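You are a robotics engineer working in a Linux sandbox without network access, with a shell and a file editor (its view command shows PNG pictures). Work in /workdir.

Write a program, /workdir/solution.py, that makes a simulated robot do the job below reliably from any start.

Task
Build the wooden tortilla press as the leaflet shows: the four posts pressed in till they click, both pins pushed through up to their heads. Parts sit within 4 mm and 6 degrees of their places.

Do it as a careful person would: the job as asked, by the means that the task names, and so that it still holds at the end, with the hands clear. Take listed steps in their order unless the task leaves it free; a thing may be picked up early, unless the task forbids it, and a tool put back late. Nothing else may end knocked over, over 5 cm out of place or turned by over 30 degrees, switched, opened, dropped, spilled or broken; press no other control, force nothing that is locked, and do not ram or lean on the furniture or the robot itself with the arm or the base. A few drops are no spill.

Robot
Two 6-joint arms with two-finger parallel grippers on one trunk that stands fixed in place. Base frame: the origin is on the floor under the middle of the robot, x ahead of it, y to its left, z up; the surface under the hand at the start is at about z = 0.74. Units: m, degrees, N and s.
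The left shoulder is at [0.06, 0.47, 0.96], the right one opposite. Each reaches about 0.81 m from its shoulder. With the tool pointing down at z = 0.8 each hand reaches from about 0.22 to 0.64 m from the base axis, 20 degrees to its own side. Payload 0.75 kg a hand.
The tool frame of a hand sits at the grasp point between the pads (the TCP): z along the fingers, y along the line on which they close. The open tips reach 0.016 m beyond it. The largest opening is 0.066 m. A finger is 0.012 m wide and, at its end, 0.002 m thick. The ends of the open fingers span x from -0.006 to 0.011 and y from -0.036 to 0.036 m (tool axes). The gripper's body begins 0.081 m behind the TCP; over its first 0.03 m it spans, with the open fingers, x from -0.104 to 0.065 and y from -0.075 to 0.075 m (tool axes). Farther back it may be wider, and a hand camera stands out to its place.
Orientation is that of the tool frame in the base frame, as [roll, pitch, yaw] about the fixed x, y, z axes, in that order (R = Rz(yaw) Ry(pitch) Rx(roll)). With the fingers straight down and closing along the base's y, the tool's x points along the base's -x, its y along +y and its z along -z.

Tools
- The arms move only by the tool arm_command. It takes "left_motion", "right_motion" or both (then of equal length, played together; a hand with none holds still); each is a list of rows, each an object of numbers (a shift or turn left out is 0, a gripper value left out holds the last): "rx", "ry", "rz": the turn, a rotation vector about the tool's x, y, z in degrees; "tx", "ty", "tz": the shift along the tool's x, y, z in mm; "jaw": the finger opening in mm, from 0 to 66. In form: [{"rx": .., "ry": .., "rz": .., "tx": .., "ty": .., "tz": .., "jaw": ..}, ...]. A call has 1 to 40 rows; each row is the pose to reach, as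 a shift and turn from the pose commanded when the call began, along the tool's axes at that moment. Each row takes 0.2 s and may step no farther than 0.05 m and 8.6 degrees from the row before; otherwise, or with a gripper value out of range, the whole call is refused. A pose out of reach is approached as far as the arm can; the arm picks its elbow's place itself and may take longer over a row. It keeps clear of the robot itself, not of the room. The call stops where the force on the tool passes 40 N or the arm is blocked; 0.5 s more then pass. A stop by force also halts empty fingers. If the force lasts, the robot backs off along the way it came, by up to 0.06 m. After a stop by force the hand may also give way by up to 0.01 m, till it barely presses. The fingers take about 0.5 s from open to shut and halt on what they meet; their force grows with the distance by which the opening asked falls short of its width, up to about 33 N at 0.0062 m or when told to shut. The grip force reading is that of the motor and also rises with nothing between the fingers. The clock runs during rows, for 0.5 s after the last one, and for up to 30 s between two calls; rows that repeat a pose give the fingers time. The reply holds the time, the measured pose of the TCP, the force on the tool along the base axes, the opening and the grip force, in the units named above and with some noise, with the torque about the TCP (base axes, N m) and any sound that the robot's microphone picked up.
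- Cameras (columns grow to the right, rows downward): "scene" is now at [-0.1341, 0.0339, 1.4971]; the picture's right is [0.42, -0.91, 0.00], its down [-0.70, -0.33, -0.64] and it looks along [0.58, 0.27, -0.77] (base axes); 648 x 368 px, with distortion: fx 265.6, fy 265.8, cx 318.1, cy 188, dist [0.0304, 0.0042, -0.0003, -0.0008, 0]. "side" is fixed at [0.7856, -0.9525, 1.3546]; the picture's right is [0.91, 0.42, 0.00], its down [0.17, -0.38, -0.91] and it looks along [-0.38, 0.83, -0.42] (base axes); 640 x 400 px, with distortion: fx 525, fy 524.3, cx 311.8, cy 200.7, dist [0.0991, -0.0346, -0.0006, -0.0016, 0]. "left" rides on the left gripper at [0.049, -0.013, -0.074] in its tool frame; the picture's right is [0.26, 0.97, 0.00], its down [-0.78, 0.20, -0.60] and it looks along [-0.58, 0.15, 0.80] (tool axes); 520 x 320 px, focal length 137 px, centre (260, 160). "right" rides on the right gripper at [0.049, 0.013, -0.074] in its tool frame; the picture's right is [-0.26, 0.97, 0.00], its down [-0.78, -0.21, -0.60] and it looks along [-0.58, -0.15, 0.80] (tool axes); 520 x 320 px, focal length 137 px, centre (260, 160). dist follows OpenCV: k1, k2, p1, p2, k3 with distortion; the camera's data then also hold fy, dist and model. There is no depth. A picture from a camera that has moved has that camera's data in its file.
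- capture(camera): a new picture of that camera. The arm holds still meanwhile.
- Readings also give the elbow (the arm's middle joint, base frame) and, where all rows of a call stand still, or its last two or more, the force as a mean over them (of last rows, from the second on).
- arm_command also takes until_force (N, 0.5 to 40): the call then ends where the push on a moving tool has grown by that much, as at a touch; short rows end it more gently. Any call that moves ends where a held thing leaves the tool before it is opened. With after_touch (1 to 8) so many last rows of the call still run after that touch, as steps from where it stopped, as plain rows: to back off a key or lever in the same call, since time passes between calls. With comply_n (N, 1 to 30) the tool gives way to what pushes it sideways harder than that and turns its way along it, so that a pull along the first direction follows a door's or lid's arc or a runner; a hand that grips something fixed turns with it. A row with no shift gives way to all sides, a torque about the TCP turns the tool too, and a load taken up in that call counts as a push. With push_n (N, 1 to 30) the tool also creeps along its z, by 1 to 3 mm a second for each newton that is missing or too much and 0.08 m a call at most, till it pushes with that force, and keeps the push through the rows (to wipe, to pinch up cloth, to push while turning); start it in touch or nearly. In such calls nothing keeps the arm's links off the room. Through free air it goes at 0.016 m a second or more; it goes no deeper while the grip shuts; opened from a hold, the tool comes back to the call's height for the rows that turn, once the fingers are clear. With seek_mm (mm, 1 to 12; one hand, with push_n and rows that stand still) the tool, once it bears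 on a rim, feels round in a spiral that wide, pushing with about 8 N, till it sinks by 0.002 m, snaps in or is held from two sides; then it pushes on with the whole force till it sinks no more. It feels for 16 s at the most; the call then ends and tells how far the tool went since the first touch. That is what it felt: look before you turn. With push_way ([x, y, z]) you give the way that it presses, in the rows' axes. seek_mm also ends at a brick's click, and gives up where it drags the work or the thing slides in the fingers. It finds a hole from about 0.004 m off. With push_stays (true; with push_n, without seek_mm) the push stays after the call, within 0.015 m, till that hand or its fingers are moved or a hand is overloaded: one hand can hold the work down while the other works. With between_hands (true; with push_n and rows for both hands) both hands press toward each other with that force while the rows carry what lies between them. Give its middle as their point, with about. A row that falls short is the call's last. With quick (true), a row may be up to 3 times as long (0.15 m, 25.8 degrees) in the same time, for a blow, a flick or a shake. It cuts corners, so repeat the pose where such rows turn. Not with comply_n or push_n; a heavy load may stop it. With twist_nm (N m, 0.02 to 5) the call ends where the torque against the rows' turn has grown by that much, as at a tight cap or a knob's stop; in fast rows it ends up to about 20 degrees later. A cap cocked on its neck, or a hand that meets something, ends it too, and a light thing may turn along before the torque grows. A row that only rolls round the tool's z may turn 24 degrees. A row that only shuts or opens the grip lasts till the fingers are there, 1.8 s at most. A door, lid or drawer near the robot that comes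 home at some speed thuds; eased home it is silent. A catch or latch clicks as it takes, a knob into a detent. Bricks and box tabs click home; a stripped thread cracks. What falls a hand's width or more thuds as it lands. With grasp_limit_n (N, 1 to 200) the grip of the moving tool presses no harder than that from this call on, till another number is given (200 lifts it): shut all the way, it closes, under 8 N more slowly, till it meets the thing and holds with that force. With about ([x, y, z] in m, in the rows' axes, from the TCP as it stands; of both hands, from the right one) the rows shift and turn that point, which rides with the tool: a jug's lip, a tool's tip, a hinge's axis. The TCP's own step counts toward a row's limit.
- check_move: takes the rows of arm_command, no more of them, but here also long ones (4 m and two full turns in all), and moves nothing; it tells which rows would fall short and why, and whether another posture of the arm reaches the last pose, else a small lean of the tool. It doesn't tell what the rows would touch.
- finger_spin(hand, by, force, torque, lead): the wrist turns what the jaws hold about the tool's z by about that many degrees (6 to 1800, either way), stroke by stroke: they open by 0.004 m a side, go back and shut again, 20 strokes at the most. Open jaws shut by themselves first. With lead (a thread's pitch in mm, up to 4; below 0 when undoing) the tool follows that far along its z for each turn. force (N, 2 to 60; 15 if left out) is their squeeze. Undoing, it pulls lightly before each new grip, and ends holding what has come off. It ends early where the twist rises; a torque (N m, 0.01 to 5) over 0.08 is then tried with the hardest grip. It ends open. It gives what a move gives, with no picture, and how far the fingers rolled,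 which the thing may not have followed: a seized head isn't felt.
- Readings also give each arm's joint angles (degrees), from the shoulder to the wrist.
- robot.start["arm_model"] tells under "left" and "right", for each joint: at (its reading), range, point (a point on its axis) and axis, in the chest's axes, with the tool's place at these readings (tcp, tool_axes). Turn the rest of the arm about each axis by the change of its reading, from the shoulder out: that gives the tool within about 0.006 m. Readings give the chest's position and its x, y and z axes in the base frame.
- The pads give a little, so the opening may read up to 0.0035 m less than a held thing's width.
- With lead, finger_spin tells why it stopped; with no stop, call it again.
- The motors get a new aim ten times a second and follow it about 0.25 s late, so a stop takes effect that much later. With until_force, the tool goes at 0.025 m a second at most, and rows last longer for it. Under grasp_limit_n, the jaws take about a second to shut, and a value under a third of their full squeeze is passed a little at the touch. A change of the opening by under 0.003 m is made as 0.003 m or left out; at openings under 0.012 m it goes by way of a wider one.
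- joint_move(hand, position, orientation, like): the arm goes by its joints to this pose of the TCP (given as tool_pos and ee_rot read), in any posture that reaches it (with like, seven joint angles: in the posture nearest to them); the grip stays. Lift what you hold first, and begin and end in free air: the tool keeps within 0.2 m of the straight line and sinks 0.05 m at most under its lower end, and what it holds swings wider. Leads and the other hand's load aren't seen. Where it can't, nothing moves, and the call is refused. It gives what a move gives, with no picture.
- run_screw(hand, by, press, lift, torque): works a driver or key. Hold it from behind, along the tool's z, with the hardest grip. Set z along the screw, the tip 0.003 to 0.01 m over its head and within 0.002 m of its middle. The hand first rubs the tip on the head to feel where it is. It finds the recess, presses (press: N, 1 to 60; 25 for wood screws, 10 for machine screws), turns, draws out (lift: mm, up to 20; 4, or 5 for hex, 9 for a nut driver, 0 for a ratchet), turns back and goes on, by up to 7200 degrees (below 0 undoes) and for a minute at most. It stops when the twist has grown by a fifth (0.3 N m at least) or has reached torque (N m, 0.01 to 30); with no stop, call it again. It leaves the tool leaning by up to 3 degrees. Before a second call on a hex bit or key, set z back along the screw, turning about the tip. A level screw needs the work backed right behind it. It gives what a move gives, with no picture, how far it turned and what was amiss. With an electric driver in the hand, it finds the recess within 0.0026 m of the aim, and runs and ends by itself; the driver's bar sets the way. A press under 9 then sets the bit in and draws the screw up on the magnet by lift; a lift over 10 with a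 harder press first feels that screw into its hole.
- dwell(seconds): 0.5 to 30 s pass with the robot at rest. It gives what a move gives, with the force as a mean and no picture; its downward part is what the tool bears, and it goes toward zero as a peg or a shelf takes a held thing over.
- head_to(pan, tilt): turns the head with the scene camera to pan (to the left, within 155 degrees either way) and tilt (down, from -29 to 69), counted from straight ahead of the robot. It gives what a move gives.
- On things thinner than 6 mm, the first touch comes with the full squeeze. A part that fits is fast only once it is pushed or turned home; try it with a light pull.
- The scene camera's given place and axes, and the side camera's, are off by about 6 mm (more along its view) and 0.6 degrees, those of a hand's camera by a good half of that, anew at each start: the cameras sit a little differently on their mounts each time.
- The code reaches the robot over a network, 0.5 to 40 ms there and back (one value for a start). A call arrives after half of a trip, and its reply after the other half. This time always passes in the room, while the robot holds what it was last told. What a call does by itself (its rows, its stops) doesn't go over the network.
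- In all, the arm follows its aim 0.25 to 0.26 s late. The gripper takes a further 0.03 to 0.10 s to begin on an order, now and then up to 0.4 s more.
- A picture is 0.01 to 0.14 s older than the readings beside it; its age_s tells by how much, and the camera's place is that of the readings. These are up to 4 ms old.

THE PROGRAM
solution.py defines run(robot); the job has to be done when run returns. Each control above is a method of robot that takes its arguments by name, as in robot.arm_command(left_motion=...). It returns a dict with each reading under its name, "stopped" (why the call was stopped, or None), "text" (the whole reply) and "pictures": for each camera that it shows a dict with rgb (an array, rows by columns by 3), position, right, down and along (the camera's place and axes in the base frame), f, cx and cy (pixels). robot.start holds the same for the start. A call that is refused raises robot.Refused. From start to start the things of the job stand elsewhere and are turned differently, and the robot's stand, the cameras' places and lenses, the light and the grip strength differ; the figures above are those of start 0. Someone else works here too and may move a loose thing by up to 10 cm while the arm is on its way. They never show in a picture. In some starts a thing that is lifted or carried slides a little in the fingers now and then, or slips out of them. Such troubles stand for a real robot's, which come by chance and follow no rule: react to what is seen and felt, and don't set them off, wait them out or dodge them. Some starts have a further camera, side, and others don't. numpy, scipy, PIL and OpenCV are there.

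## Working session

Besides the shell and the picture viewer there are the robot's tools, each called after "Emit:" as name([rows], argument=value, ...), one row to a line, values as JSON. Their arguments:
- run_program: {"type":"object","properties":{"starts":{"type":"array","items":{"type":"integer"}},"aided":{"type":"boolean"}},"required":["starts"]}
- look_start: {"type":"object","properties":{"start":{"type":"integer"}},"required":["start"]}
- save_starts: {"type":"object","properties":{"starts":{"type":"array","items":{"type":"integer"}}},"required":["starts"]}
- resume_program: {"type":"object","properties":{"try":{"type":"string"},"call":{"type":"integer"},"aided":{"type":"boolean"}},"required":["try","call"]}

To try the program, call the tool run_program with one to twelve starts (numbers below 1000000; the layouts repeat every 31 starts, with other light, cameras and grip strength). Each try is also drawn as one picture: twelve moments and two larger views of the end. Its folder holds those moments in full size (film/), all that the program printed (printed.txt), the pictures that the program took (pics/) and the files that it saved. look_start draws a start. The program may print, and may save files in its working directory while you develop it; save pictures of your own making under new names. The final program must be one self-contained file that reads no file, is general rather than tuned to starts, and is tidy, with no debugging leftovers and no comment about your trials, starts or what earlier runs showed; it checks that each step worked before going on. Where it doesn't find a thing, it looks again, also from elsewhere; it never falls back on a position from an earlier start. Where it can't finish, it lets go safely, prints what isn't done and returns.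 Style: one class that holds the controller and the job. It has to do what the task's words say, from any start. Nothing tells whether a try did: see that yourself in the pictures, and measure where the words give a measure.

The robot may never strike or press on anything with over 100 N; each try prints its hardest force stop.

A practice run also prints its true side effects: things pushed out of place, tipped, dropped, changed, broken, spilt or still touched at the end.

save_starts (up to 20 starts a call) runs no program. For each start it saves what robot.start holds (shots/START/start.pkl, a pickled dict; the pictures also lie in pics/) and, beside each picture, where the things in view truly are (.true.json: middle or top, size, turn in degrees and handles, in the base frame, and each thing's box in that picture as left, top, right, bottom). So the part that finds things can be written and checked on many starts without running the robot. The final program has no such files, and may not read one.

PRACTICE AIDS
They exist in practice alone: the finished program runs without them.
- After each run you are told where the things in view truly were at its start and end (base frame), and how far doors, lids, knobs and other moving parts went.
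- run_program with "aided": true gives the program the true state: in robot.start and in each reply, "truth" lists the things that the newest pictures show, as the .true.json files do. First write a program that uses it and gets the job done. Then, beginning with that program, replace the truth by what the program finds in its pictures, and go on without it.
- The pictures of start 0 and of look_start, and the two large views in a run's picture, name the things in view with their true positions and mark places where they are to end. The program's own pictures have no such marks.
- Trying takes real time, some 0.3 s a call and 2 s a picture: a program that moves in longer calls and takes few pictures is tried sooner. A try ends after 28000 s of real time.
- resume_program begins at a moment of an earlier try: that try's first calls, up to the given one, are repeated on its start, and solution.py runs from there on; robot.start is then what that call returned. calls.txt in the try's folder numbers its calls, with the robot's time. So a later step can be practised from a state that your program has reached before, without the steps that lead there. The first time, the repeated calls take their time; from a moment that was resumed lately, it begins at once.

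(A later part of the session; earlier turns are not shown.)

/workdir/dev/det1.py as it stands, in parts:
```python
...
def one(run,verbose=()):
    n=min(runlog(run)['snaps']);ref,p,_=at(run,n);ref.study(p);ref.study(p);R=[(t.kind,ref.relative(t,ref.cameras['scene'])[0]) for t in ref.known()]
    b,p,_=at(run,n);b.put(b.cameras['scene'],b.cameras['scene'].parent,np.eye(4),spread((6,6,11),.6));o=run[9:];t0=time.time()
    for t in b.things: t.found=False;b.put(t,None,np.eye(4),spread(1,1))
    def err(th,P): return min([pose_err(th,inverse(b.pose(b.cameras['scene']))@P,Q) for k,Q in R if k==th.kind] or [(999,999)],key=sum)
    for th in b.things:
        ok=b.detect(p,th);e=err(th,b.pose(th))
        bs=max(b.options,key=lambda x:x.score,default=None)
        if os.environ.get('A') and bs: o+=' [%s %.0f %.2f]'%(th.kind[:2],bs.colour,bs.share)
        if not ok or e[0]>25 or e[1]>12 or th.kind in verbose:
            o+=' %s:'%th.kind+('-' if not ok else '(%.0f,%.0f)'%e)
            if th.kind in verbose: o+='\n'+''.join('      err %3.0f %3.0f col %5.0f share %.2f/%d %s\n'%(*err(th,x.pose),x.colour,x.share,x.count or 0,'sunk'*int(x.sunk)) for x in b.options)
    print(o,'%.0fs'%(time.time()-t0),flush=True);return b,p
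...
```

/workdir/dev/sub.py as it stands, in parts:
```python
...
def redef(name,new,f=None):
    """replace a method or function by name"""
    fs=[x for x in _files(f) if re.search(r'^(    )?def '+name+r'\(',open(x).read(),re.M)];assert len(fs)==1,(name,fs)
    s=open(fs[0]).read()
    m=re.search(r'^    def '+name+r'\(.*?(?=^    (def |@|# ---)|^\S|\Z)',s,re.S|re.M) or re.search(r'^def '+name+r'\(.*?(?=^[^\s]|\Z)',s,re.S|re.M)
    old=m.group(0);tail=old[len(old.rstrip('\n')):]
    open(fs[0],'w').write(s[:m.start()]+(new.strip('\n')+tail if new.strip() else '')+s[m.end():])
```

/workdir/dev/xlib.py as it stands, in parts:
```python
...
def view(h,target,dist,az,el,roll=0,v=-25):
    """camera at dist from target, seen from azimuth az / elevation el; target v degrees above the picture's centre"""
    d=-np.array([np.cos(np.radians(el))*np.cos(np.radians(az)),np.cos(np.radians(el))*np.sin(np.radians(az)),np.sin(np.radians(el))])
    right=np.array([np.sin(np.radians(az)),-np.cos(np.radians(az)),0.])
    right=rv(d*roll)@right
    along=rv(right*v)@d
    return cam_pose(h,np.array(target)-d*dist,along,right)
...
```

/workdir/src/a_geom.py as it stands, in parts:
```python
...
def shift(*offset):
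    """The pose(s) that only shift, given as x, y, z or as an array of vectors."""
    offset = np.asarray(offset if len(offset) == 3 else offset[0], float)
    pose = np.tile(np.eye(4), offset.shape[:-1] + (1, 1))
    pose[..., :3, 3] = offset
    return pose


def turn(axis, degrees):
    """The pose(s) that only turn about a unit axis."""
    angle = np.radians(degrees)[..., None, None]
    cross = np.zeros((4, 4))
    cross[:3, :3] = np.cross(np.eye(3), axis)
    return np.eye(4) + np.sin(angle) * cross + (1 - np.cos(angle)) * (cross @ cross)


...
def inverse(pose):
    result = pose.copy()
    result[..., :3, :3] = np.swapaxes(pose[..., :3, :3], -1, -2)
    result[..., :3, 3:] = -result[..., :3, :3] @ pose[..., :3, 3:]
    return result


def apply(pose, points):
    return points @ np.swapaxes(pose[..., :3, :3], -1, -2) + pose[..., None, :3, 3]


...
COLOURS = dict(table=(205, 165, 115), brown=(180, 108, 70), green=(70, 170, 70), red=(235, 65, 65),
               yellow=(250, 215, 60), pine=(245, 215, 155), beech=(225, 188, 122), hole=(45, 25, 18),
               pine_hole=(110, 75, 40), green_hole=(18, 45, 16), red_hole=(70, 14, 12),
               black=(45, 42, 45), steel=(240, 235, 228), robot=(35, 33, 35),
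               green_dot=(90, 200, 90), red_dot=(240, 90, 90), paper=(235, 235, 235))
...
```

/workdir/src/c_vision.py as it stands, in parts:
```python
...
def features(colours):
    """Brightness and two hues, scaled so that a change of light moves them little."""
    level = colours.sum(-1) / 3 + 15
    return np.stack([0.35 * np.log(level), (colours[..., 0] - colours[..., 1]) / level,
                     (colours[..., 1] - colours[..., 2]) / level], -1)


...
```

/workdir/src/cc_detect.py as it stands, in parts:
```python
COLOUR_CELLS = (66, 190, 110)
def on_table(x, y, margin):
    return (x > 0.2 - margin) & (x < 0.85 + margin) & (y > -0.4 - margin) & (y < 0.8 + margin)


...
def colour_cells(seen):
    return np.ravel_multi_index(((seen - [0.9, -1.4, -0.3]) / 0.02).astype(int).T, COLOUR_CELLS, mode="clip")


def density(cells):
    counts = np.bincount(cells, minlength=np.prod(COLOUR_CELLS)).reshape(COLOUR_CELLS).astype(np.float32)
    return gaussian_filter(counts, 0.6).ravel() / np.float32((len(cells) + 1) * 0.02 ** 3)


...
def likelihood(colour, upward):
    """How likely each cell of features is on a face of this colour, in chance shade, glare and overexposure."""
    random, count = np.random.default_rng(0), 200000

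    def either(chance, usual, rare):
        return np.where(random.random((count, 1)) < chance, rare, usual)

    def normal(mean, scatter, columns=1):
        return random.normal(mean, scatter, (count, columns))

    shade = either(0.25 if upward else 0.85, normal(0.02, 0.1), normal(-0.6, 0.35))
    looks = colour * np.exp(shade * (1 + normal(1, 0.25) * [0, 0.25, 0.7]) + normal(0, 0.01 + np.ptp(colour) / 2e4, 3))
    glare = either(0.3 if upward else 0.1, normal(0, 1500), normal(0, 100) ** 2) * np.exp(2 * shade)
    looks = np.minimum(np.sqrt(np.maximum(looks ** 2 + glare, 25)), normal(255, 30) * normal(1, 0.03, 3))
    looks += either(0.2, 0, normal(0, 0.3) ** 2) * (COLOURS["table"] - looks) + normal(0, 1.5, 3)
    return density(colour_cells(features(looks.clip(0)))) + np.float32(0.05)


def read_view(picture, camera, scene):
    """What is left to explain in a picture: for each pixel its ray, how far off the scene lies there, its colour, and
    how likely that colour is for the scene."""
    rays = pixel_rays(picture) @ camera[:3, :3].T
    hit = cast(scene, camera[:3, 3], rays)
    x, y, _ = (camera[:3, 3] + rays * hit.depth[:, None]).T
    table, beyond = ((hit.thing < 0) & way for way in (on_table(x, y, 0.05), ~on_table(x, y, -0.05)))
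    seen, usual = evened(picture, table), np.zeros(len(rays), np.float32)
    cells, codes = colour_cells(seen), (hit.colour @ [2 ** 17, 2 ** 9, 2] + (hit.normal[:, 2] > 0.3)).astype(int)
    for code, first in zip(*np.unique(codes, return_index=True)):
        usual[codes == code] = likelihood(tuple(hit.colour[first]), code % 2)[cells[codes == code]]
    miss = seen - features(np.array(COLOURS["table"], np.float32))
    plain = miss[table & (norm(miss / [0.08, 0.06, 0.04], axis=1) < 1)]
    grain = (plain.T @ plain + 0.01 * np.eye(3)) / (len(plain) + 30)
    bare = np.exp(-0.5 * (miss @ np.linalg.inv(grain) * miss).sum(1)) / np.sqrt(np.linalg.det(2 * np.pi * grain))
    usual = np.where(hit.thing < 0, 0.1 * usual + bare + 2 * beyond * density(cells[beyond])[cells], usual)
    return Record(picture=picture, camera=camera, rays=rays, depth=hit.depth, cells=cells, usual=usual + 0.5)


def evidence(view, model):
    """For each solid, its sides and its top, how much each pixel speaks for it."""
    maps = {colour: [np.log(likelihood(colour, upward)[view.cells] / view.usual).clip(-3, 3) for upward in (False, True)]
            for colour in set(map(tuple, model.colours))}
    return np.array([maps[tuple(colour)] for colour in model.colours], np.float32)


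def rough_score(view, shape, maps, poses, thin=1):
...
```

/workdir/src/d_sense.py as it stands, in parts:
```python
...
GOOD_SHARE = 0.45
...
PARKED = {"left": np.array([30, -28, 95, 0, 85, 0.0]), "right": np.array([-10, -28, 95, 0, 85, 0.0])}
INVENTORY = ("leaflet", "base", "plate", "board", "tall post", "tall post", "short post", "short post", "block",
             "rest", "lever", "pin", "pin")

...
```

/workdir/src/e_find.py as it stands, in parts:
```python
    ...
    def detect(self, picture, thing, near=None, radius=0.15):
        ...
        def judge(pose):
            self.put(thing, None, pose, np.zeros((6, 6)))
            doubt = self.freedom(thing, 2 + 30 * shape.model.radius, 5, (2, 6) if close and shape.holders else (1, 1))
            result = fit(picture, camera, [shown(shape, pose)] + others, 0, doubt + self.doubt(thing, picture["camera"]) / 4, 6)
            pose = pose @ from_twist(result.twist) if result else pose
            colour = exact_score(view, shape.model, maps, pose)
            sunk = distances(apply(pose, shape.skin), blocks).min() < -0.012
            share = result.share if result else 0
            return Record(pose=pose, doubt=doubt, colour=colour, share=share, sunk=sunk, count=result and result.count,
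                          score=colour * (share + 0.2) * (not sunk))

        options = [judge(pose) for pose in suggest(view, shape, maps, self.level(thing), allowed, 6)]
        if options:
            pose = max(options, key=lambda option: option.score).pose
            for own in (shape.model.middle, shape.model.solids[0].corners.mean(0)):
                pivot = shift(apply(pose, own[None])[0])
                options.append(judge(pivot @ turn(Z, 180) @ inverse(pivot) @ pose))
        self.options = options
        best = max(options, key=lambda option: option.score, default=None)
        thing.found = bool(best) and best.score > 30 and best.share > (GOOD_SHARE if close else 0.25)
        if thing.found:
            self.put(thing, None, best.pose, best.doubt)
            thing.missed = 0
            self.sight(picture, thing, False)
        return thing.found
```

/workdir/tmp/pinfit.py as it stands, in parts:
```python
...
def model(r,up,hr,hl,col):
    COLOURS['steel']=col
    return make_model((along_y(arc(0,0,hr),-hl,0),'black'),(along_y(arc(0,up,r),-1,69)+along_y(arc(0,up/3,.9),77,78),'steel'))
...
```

View /workdir/tmp/m.png

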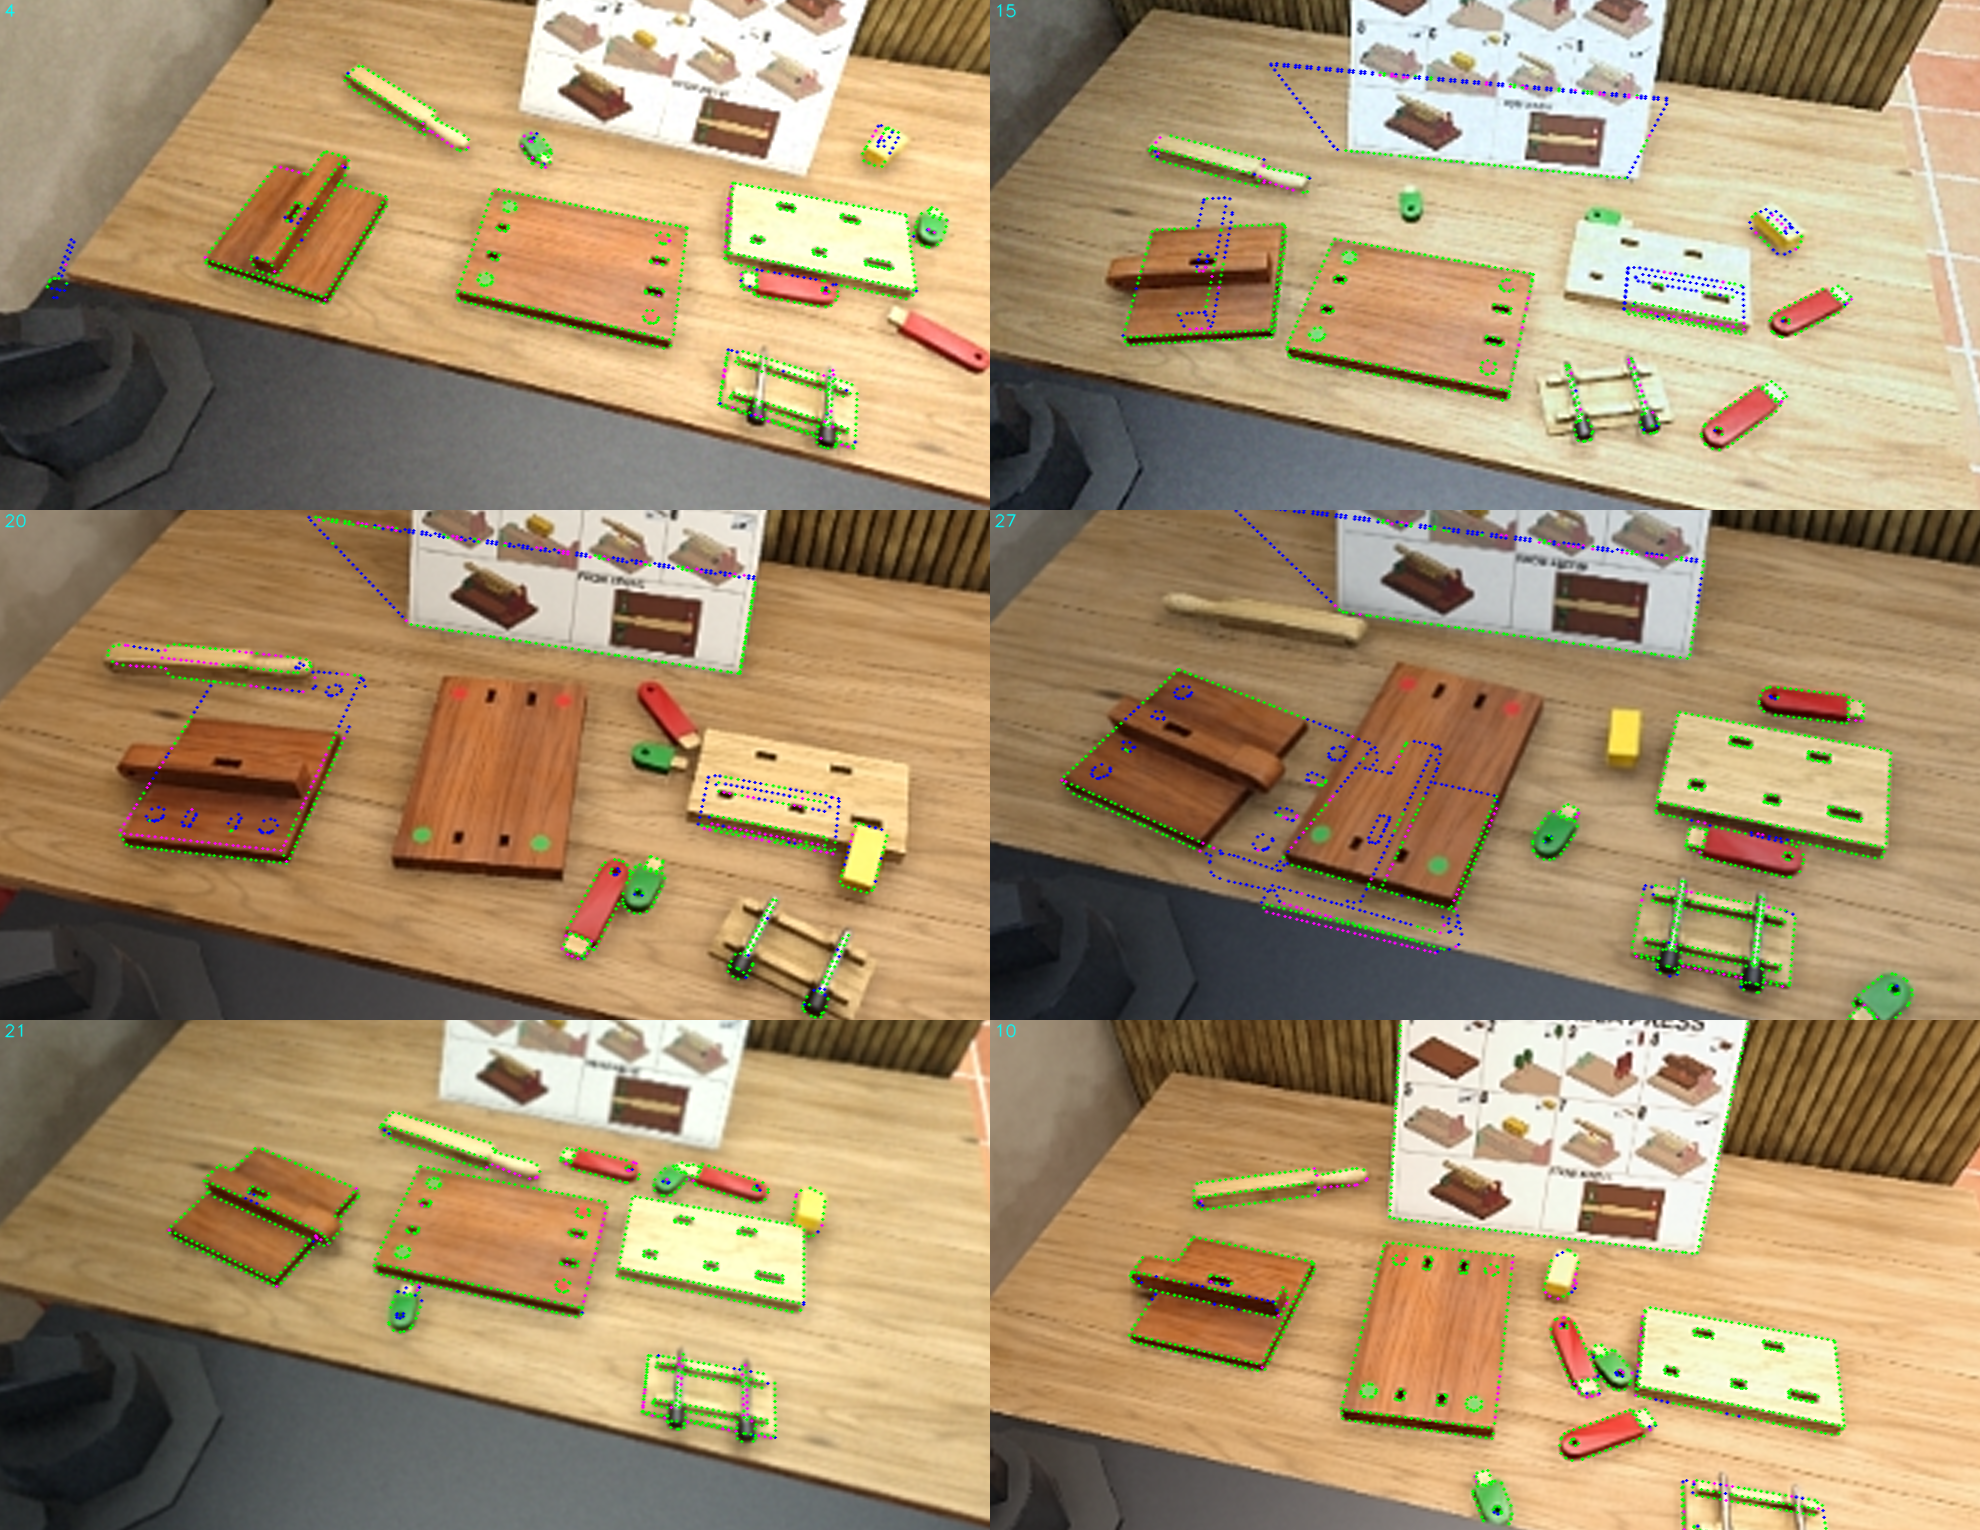

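```bash
cd /workdir && cat > tmp/ed.py <<'E'
from dev.sub import *
sub('''    return density(colour_cells(features(looks.clip(0)))) + np.float32(0.05)
''','''    cells = np.bincount(colour_cells(features(looks.clip(0))), minlength=np.prod(COLOUR_CELLS)).reshape(COLOUR_CELLS)
    return gaussian_filter(cells.astype(np.float32), 0.6).ravel() / np.float32(count * 0.02 ** 3) + np.float32(0.05)
''')
redef('density','')
sub('''    table, beyond = ((hit.thing < 0) & way for way in (on_table(x, y, 0.05), ~on_table(x, y, -0.05)))
''','''    table = (hit.thing < 0) & on_table(x, y, 0.03)
''')
sub('''    usual = np.where(hit.thing < 0, 0.1 * usual + bare + 2 * beyond * density(cells[beyond])[cells], usual)
    return Record(picture=picture, camera=camera, rays=rays, depth=hit.depth, cells=cells, usual=usual + 0.5)
''','''    usual = np.where(hit.thing < 0, 0.1 * usual + bare, usual)
    odd = np.where(hit.thing < 0, ~table, np.isin(hit.colour[:, 2], [COLOURS["paper"][2], COLOURS["robot"][2]]))
    return Record(picture=picture, camera=camera, rays=rays, depth=hit.depth, cells=cells, usual=usual + 0.5,
                  most=np.where(odd, 0.4, 3))
''')
redef('evidence','''def evidence(view, model):
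    """For each solid, its sides and its top, how much each pixel speaks for it. Paper may be printed on."""
    maps = {colour: [np.log(likelihood(colour, upward)[view.cells] / view.usual)
                     .clip(-1 if colour == COLOURS["paper"] else -3, view.most) for upward in (False, True)]
            for colour in set(map(tuple, model.colours))}
    return np.array([maps[tuple(colour)] for colour in model.colours], np.float32)
''')
sub('normal(255, 30) * normal(1, 0.03, 3))','normal(255, 35) * normal(1, 0.06, 3))')
sub('score=colour * (share + 0.2) * (not sunk))','score=max(colour, 0) * (share + 0.05) ** 1.5 * (not sunk))')
sub('''            for own in (shape.model.middle, shape.model.solids[0].corners.mean(0)):
                pivot = shift(apply(pose, own[None])[0])
                options.append(judge(pivot @ turn(Z, 180) @ inverse(pivot) @ pose))
''','''            middle, core = shift(apply(pose, np.array([shape.model.middle, shape.model.solids[0].corners.mean(0)])))
            options += [judge(pivot @ turn(Z, angle) @ inverse(pivot) @ pose)
                        for pivot, angle in ((middle, 180), (core, 0), (core, 90), (core, 180), (core, 270))]
''')
sub('best.score > 30 and best.share > (GOOD_SHARE if close else 0.25)','best.score > 15 and best.share > (GOOD_SHARE if close else 0.35)')
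sub('''INVENTORY = ("leaflet", "base", "plate", "board", "tall post", "tall post", "short post", "short post", "block",
             "rest", "lever", "pin", "pin")''','''INVENTORY = ("base", "plate", "leaflet", "board", "tall post", "tall post", "short post", "short post", "block",
             "rest", "lever", "pin", "pin")''')
sub('''    for th in b.things:
        ok=''','''    for th in sorted(b.things,key=lambda t:INVENTORY.index(t.kind)):
        ok=''','dev/det1.py')
sub("if not ok or e[0]>25 or e[1]>12 or th.kind in verbose:","if not ok or (e[0]!=999 and (e[0]>25 or e[1]>12)) or th.kind in verbose:",'dev/det1.py')
E
./py tmp/ed.py && (A=1 ./py dev/det1.py 2 4 5 6 10 15 > tmp/o1 & A=1 ./py dev/det1.py 17 20 21 24 25 27 > tmp/o2; wait; cat tmp/o1 tmp/o2)
```

```text
2 [ba 7295 0.86] [pl 4036 0.90] [le 6702 0.60] [bo 4483 0.99] [ta 292 0.91] [ta 214 0.68] [sh 117 0.79] [sh 105 0.85] [bl 284 0.59] block:(2,180) [re 1389 0.83] [le 1026 0.88] [pi 209 0.55] pin:(61,96) [pi 189 0.44] pin:(270,96) 11s
4 [ba 6754 0.98] [pl 4191 0.88] [le 10155 0.21] leaflet:- [bo 3829 0.93] [ta 333 0.89] [ta 284 0.76] [sh 147 0.74] [sh 129 0.69] [bl 203 0.64] block:(4,90) [re 1142 0.85] [le 860 0.89] [pi 211 0.27] pin:- [pi 211 0.27] pin:- 9s
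5 [ba 10338 0.99] [pl 7085 0.89] [le 10643 1.00] [bo 7771 0.99] [ta 340 0.88] [ta 294 0.93] [sh 508 0.85] [sh 268 0.84] [bl 748 1.00] [re 1696 0.80] [le 1239 0.92] [pi 239 1.00] [pi 233 0.93] 9s
6 [ba 6250 0.94] [pl 4651 0.90] [le 5646 0.67] [bo 5186 0.98] [ta 412 0.96] [ta 174 0.88] [sh 271 0.85] [sh 150 0.93] [bl 396 0.69] [re 1670 0.81] [le 822 0.77] [pi 177 0.04] pin:- [pi 177 0.04] pin:- 9s
10 [ba 5997 0.97] [pl 3836 0.89] [le 7617 1.00] [bo 5353 0.95] [ta 220 0.95] [ta 257 0.79] [sh 225 0.88] [sh 120 0.77] [bl 182 0.53] block:(9,49) [re 1496 0.78] [le 1221 0.80] [pi 169 0.80] pin:(118,80) [pi 179 0.06] pin:- 9s
15 [ba 7381 0.97] [pl 4274 0.92] [le 5914 0.98] [bo 3338 0.97] [ta 361 0.94] [ta 232 0.95] [sh 104 0.88] [sh 103 0.51] short post:(7,169) [bl 111 0.47] block:(4,91) [re 430 0.81] [le 1050 0.83] [pi 159 0.35] pin:- [pi 159 0.35] pin:- 8s
17 [ba 4755 0.95] [pl 3547 0.90] [le 5004 1.00] [bo 3404 0.96] [ta 287 0.86] tall post:- [sh 109 0.68] [sh 91 0.84] [bl 262 0.55] block:(22,23) [re 802 0.82] [le 773 0.84] [pi 163 0.06] pin:- [pi 163 0.06] pin:- 11s
20 [ba 7323 0.94] [pl 6734 0.91] [le 6076 0.60] [bo 5834 0.95] [ta 706 0.86] [ta 374 0.81] [sh 295 0.90] [sh 219 0.73] [bl 597 0.82] block:(3,24) [re 2112 0.85] [le 1763 0.80] [pi 255 0.94] [pi 248 0.97] 9s
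21 [ba 5653 0.91] [pl 4018 0.91] [le 5097 0.60] [bo 4640 0.98] [ta 241 0.92] [ta 211 0.89] [sh 199 0.80] [sh 110 0.73] [bl 334 0.95] [re 1001 0.84] [le 1113 0.85] [pi 111 0.38] pin:(772,81) [pi 98 0.28] pin:- 9s
24 [ba 8859 0.97] [pl 6319 0.83] [le 11841 0.90] [bo 6614 0.99] [ta 568 0.96] [ta 343 0.94] [sh 178 0.68] short post:(9,90) [sh 108 0.99] [bl 243 0.62] [re 1704 0.82] [le 1410 0.82] [pi 198 0.98] [pi 100 0.98] 9s
25 [ba 8573 0.97] [pl 5367 0.87] [le 8610 0.13] leaflet:- [bo 6243 0.99] [ta 608 0.89] [ta 230 0.90] [sh 346 0.69] [sh 181 0.64] [bl 911 0.80] [re 1654 0.79] [le 1380 0.84] [pi 162 0.19] pin:- [pi 162 0.19] pin:- 9s
27 [ba 8879 0.99] [pl 7058 0.95] [le 8535 0.60] [bo 6965 0.96] [ta 882 0.86] [ta 391 0.91] [sh 482 0.86] [sh 334 0.87] [bl 499 0.82] block:(5,20) [re 2090 0.82] [le 1764 0.81] [pi 166 0.55] pin:(306,172) [pi 230 0.92] 9s
```

```bash
cd /workdir && cat > tmp/ed.py <<'E'
from dev.sub import *
sub('''    odd = np.where(hit.thing < 0, ~table, np.isin(hit.colour[:, 2], [COLOURS["paper"][2], COLOURS["robot"][2]]))
''','''    odd = np.where(hit.thing < 0, ~table, np.isin(hit.colour[:, 2], [COLOURS["paper"][2], COLOURS["robot"][2]]))
    odd = cv2.dilate(odd.reshape(picture["rgb"].shape[:2]).astype(np.uint8), np.ones((9, 9))).ravel()
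''')
E
./py tmp/ed.py && M=1 V=leaflet ./py dev/det1.py 4 25 2 17
```

```text
4 leaflet:-
      err 812  71 col  8956 share 0.05/277 
      err 839  94 col  9015 share 0.21/253 
      err 840  35 col  7533 share 0.04/269 
      err 795  94 col  7524 share 0.14/271 
      err 931  64 col  6160 share 0.01/175 
      err 894  95 col  6821 share 0.19/161 
      err 839  86 col  1412 share 0.00/203 
      err 836  94 col  9102 share 0.20/297 
      err 838 174 col  1565 share 0.01/241 
      err 839  86 col  1412 share 0.00/204 
      err 835   2 col  5862 share 0.04/266 
 block:(4,50) pin:(837,10) 11s
25 leaflet:(999,999)
      err 999 999 col  7248 share 0.14/205 
      err 999 999 col  6447 share 0.03/180 
      err 999 999 col  6060 share 0.08/332 
      err 999 999 col  4553 share 0.14/214 
      err 999 999 col  4208 share 0.05/260 
      err 999 999 col  2739 share 0.63/207 
      err 999 999 col   845 share 0.27/231 
      err 999 999 col  2390 share 0.57/208 
      err 999 999 col   500 share 0.21/222 
      err 999 999 col   843 share 0.27/231 
      err 999 999 col   991 share 0.25/215 
 pin:- pin:- 10s
2 leaflet:(0,0)
      err   1   0 col  7703 share 0.91/265 
      err   2   1 col  7680 share 0.89/265 
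      err  88  29 col  5975 share 0.19/241 
      err  52 169 col  5205 share 0.21/204 
      err  40  33 col  5284 share 0.24/241 
      err 129  83 col  4140 share 0.24/227 
      err  24 178 col  4243 share 0.32/211 
      err   0   0 col  7711 share 0.91/266 
      err   4 106 col  2865 share 0.25/195 
      err  24 178 col  4248 share 0.32/211 
      err   7  77 col  1953 share 0.28/190 
 block:(2,180) 9s
17 leaflet:(999,999)
      err 999 999 col  3187 share 0.40/194 
      err 999 999 col  4049 share 0.21/233 
      err 999 999 col  4111 share 1.00/210 
      err 999 999 col  3007 share 0.03/146 
      err 999 999 col  1876 share 0.19/223 
      err 999 999 col  2517 share 0.22/221 
      err 999 999 col  1313 share 0.33/183 
      err 999 999 col  4072 share 1.00/210 
      err 999 999 col  1442 share 0.29/171 
      err 999 999 col  1351 share 0.33/182 
      err 999 999 col  1391 share 0.23/169 
 tall post:- block:(4,90) lever:(20,89) pin:- pin:- 8s
```

View /workdir/tmp/m.png

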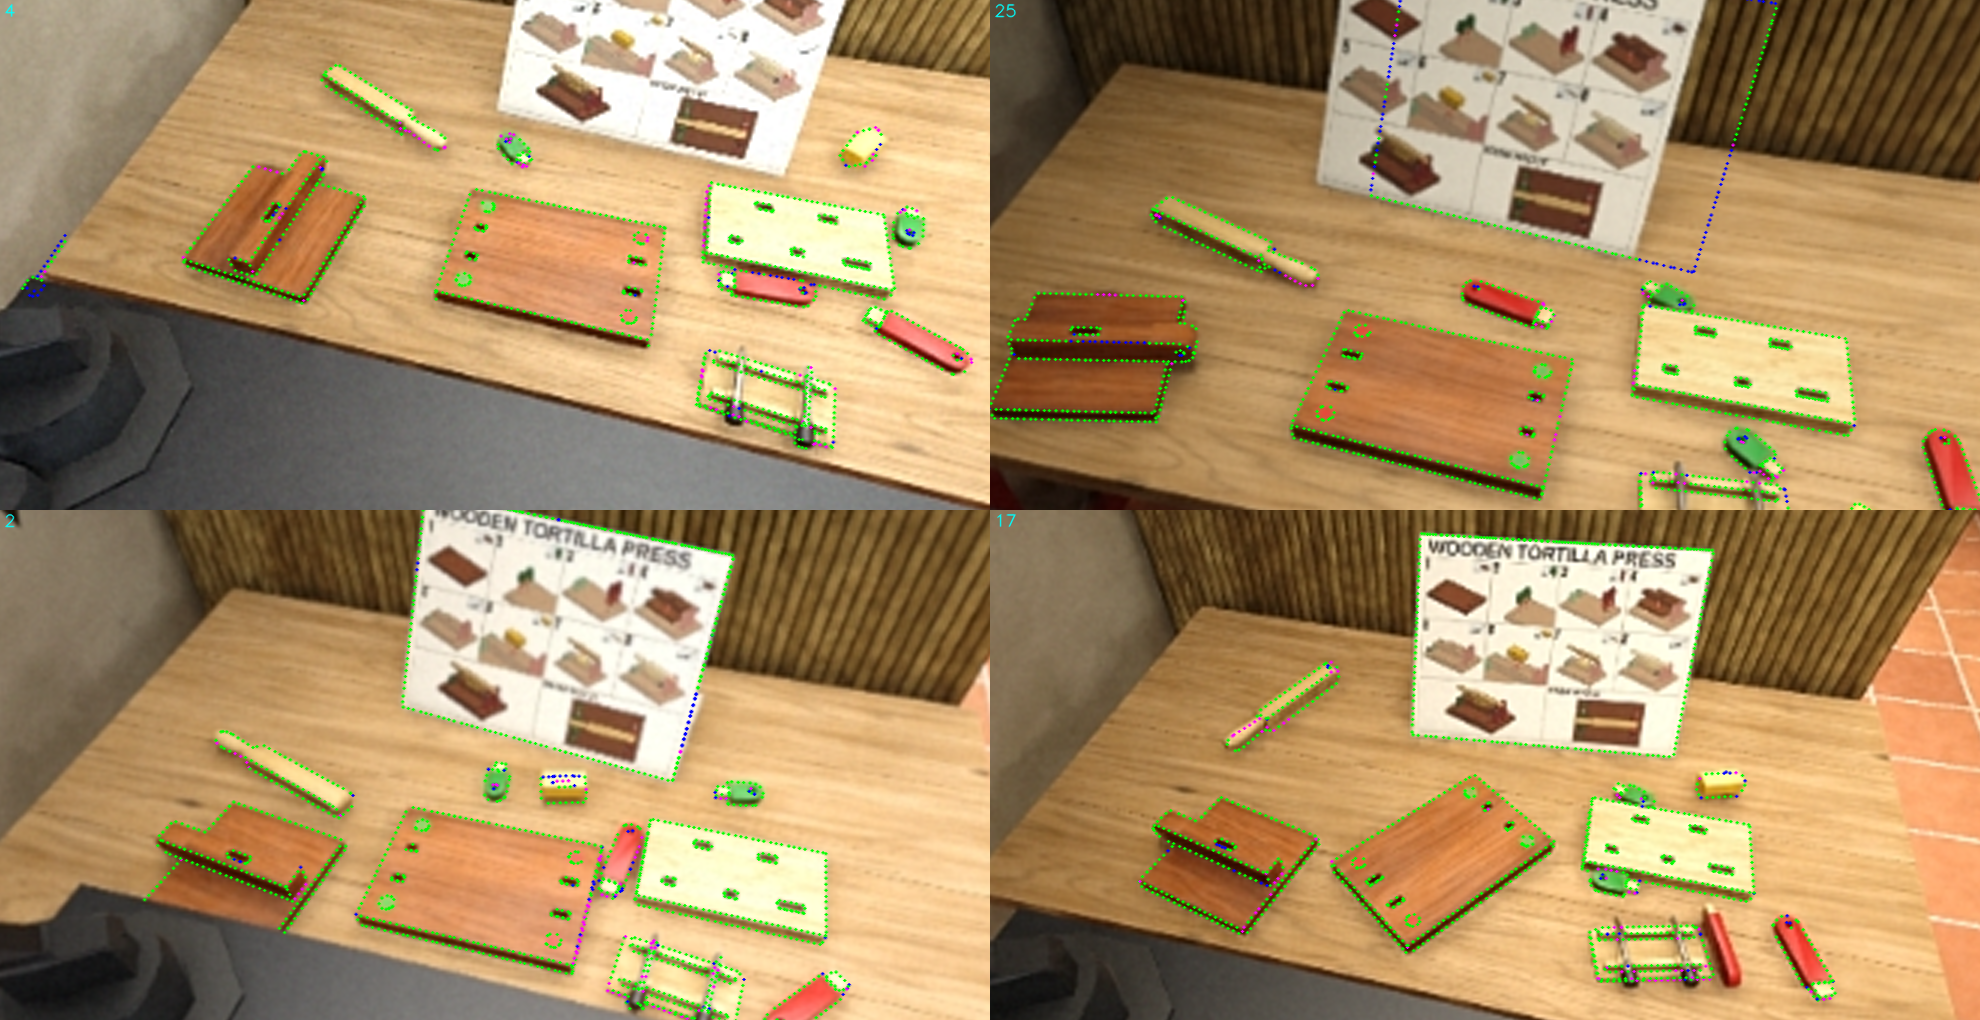

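```bash
cd /workdir && cat > tmp/ed.py <<'E'
from dev.sub import *
sub('''    odd = np.where(hit.thing < 0, ~table, np.isin(hit.colour[:, 2], [COLOURS["paper"][2], COLOURS["robot"][2]]))
    odd = cv2.dilate(odd.reshape(picture["rgb"].shape[:2]).astype(np.uint8), np.ones((9, 9))).ravel()
    return Record(picture=picture, camera=camera, rays=rays, depth=hit.depth, cells=cells, usual=usual + 0.5,
                  most=np.where(odd, 0.4, 3))
''','''    clear, odd = (mask.reshape(picture["rgb"].shape[:2]).astype(np.uint8) for mask in (
        table & (bare > 100), np.isin(hit.colour[:, 2], [COLOURS["paper"][2], COLOURS["robot"][2]])))
    corners = cv2.findNonZero(cv2.erode(cv2.medianBlur(clear, 5), np.ones((5, 5))))
    if corners is not None:
        clear = cv2.dilate(cv2.fillConvexPoly(0 * clear, cv2.convexHull(corners), 1), np.ones((11, 11)))
    trusted = (clear > cv2.dilate(odd, np.ones((9, 9)))).ravel()
    return Record(picture=picture, camera=camera, rays=rays, depth=hit.depth, cells=cells, usual=usual + 0.5,
                  most=np.where(trusted, 3, 0.4))
''')
E
./py tmp/ed.py; cat > tmp/ll.py <<'E'
from dev.view import *
D=pickle.load(open('tmp/cols.pkl','rb'))
for nm in COLOURS:
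  for up in (0,1):
    o=''
    for sc in (1,0):
        R=[(s,F) for s,c,n,u,F in D if (c,n,u)==(sc,nm,up) and len(F)>8]
        if not R: continue
        m=[np.log(likelihood(COLOURS[nm],bool(up))[colour_cells(F)]+.5).clip(-3,4).mean() for s,F in R]
        F=np.vstack([F for s,F in R]);o+='  | %s mean %.1f worst %.1f med %s'%('scene' if sc else 'hand',np.mean(m),np.percentile(m,8),np.median(F,0))
    if o: print('%-10s %d'%(nm,up),o,' nom',features(np.array(COLOURS[nm])*(1 if up else np.array([.55,.47,.36]))))
E
./py tmp/ll.py
```

```text
table      1   | scene mean 3.7 worst 3.4 med [1.8 0.2 0.3]  | hand mean 3.6 worst 2.9 med [1.8 0.2 0.3]  nom [1.8 0.2 0.3]
brown      0   | scene mean 1.0 worst 0.3 med [1.4 0.9 0.4]  | hand mean 2.1 worst 0.5 med [1.5 0.8 0.3]  nom [1.5 0.7 0.3]
brown      1   | scene mean 2.7 worst 2.4 med [1.8 0.5 0.3]  | hand mean 2.5 worst 1.2 med [1.7 0.5 0.3]  nom [1.7 0.5 0.3]
green      0   | scene mean 0.1 worst -0.2 med [ 1.5 -0.1  0.7]  | hand mean 0.4 worst 0.0 med [ 1.4 -0.3  0.7]  nom [ 1.4 -0.7  0.9]
green      1   | scene mean 2.0 worst 1.5 med [ 1.7 -0.5  0.6]  | hand mean 2.6 worst 1.1 med [ 1.7 -0.8  0.7]  nom [ 1.7 -0.8  0.8]
red        0   | scene mean 0.3 worst -0.1 med [1.5 1.  0.3]  | hand mean 1.1 worst 0.2 med [1.4 1.2 0.2]  nom [1.5 1.3 0.1]
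red        1   | scene mean 1.5 worst 0.9 med [1.7 0.9 0.1]  | hand mean 2.6 worst 1.3 med [1.7 1.  0.1]  nom [1.7 1.2 0. ]
yellow     0   | scene mean 2.2 worst 2.0 med [1.7 0.3 0.7]  | hand mean 1.3 worst 0.4 med [1.7 0.4 0.9]  nom [1.6 0.4 0.8]
yellow     1   | scene mean 1.7 worst 1.3 med [1.9 0.  0.5]  | hand mean 2.4 worst 1.1 med [1.9 0.1 0.8]  nom [1.8 0.2 0.8]
pine       0   | scene mean 3.4 worst 2.9 med [1.6 0.3 0.4]  | hand mean 2.7 worst 1.0 med [1.6 0.4 0.4]  nom [1.7 0.3 0.4]
pine       1   | scene mean 3.8 worst 3.5 med [1.9 0.1 0.2]  | hand mean 3.5 worst 2.8 med [1.9 0.1 0.3]  nom [1.9 0.1 0.3]
beech      0   | scene mean 3.4 worst 3.2 med [1.6 0.3 0.4]  | hand mean 3.3 worst 2.3 med [1.6 0.4 0.4]  nom [1.6 0.4 0.4]
beech      1   | scene mean 3.7 worst 3.7 med [1.9 0.2 0.3]  | hand mean 3.7 worst 3.5 med [1.9 0.2 0.3]  nom [1.8 0.2 0.3]
hole       0   | hand mean -0.1 worst -0.1 med [1.2 0.9 0.2]  nom [1.2 0.4 0.2]
hole       1   | scene mean -0.6 worst -0.6 med [1.5 0.8 0.4]  | hand mean 0.4 worst -0.5 med [1.2 0.7 0.3]  nom [1.3 0.5 0.2]
pine_hole  0   | hand mean 2.2 worst 2.2 med [1.4 0.3 0.3]  nom [1.4 0.5 0.4]
pine_hole  1   | scene mean 0.1 worst -0.5 med [1.6 0.2 0.4]  | hand mean 1.1 worst 0.0 med [1.5 0.4 0.4]  nom [1.6 0.4 0.4]
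green_hole 1   | scene mean -0.5 worst -0.6 med [ 1.5 -1.1  1.1]  | hand mean 0.4 worst 0.0 med [ 1.2 -0.4  0.5]  nom [ 1.3 -0.7  0.7]
red_hole   1   | scene mean -0.6 worst -0.6 med [1.5 1.4 0.1]  | hand mean 0.4 worst 0.0 med [1.2 1.2 0. ]  nom [1.3 1.2 0. ]
black      0   | scene mean 0.2 worst -0.5 med [1.4 0.3 0.3]  | hand mean 2.0 worst 1.0 med [1.3 0.2 0.2]  nom [1.2 0.1 0.1]
black      1   | scene mean 1.3 worst 0.9 med [1.6 0.1 0.1]  | hand mean 3.4 worst 3.0 med [1.5 0.  0. ]  nom [ 1.4  0.1 -0.1]
steel      0   | scene mean 3.6 worst 3.2 med [1.7 0.2 0.3]  nom [1.7 0.2 0.2]
steel      1   | scene mean 3.4 worst 3.0 med [1.8 0.1 0.2]  | hand mean 2.9 worst 1.9 med [1.9 0.  0. ]  nom [1.9 0.  0. ]
green_dot  1   | scene mean 0.7 worst -0.1 med [ 1.8 -0.3  0.6]  | hand mean 2.9 worst 1.3 med [ 1.8 -0.7  0.7]  nom [ 1.7 -0.8  0.8]
red_dot    1   | scene mean 0.0 worst -0.6 med [1.8 0.8 0.2]  | hand mean 0.6 worst -0.4 med [1.7 1.1 0.1]  nom [1.8 1.  0. ]
paper      1   | scene mean 2.9 worst 2.6 med [1.9 0.  0. ]  | hand mean 2.6 worst 1.4 med [1.9 0.  0. ]  nom [1.9 0.  0. ]
```

```bash
cd /workdir && cat > tmp/ed.py <<'E'
from dev.sub import *
sub('''    looks += either(0.2, 0, normal(0, 0.3) ** 2) * (COLOURS["table"] - looks) + normal(0, 1.5, 3)
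''','''    mirrored = COLOURS["table"] * np.exp(shade * random.random((count, 1)))
    looks += either(0.3 if upward else 0.6, 0, np.abs(normal(0, 0.25))) * (mirrored - looks) + normal(0, 1.5, 3)
''')
sub('np.float32(count * 0.02 ** 3) + np.float32(0.05)','np.float32(count * 0.02 ** 3) + np.float32(0.01)')
sub('usual=usual + 0.5,','usual=usual + 0.1,')
sub('normal(0, 0.01 + np.ptp(colour) / 2e4, 3))','normal(0, 0.01 + (np.ptp(colour) / max(colour)) ** 3 / 8, 3))')
E
./py tmp/ed.py; sed -i 's/+.5).clip(-3,4)/+.1).clip(-3,4)/' tmp/ll.py; ./py tmp/ll.py | cut -c1-110 | grep -v hole;  (./py dev/det1.py 2 4 5 6 10 15 > tmp/o1 & ./py dev/det1.py 17 20 21 24 25 27 > tmp/o2; wait; cat tmp/o1 tmp/o2)
```

```text
table      1   | scene mean 3.6 worst 3.3 med [1.8 0.2 0.3]  | hand mean 3.6 worst 2.6 med [1.8 0.2 0.3]  nom 
brown      0   | scene mean 0.3 worst -0.6 med [1.4 0.9 0.4]  | hand mean 1.8 worst 0.3 med [1.5 0.8 0.3]  nom
brown      1   | scene mean 3.3 worst 3.0 med [1.8 0.5 0.3]  | hand mean 2.9 worst 1.4 med [1.7 0.5 0.3]  nom 
green      0   | scene mean -0.4 worst -1.1 med [ 1.5 -0.1  0.7]  | hand mean -0.1 worst -1.2 med [ 1.4 -0.3  
green      1   | scene mean 2.5 worst 2.1 med [ 1.7 -0.5  0.6]  | hand mean 2.7 worst 1.6 med [ 1.7 -0.8  0.7]
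red        0   | scene mean -0.0 worst -0.9 med [1.5 1.  0.3]  | hand mean 0.8 worst -0.3 med [1.4 1.2 0.2]  n
red        1   | scene mean 2.4 worst 2.0 med [1.7 0.9 0.1]  | hand mean 3.2 worst 2.5 med [1.7 1.  0.1]  nom 
yellow     0   | scene mean 2.2 worst 1.9 med [1.7 0.3 0.7]  | hand mean 1.5 worst 1.1 med [1.7 0.4 0.9]  nom 
yellow     1   | scene mean 1.7 worst 1.3 med [1.9 0.  0.5]  | hand mean 2.2 worst 0.9 med [1.9 0.1 0.8]  nom 
pine       0   | scene mean 3.3 worst 2.5 med [1.6 0.3 0.4]  | hand mean 2.4 worst 0.4 med [1.6 0.4 0.4]  nom 
pine       1   | scene mean 3.8 worst 3.6 med [1.9 0.1 0.2]  | hand mean 3.5 worst 2.6 med [1.9 0.1 0.3]  nom 
beech      0   | scene mean 3.4 worst 3.1 med [1.6 0.3 0.4]  | hand mean 3.1 worst 2.0 med [1.6 0.4 0.4]  nom 
beech      1   | scene mean 3.8 worst 3.7 med [1.9 0.2 0.3]  | hand mean 3.7 worst 3.4 med [1.9 0.2 0.3]  nom 
black      0   | scene mean -0.2 worst -1.7 med [1.4 0.3 0.3]  | hand mean 2.4 worst 2.0 med [1.3 0.2 0.2]  no
black      1   | scene mean 1.9 worst 1.4 med [1.6 0.1 0.1]  | hand mean 3.4 worst 3.1 med [1.5 0.  0. ]  nom 
steel      0   | scene mean 3.6 worst 3.4 med [1.7 0.2 0.3]  nom [1.7 0.2 0.2]
steel      1   | scene mean 3.5 worst 3.2 med [1.8 0.1 0.2]  | hand mean 2.7 worst 1.5 med [1.9 0.  0. ]  nom 
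green_dot  1   | scene mean 1.2 worst -0.2 med [ 1.8 -0.3  0.6]  | hand mean 3.1 worst 1.7 med [ 1.8 -0.7  0.7
red_dot    1   | scene mean 0.3 worst -1.3 med [1.8 0.8 0.2]  | hand mean 1.1 worst -0.9 med [1.7 1.1 0.1]  no
paper      1   | scene mean 2.7 worst 2.5 med [1.9 0.  0. ]  | hand mean 2.3 worst 1.0 med [1.9 0.  0. ]  nom 
2 pin:- pin:- 12s
4 block:(5,50) 9s
5 tall post:(2,89) 10s
6 short post:(17,90) block:(11,19) pin:- 9s
10 block:(8,49) pin:- 9s
15 short post:(19,174) block:(6,180) pin:- pin:- 9s
17 tall post:(5,83) short post:(18,90) block:(20,52) lever:(19,89) pin:- pin:- 11s
20 block:(3,24) 9s
21 block:(12,98) 9s
24 short post:(9,90) block:(7,49) 9s
25 pin:- 9s
27 block:(4,20) 10s
```

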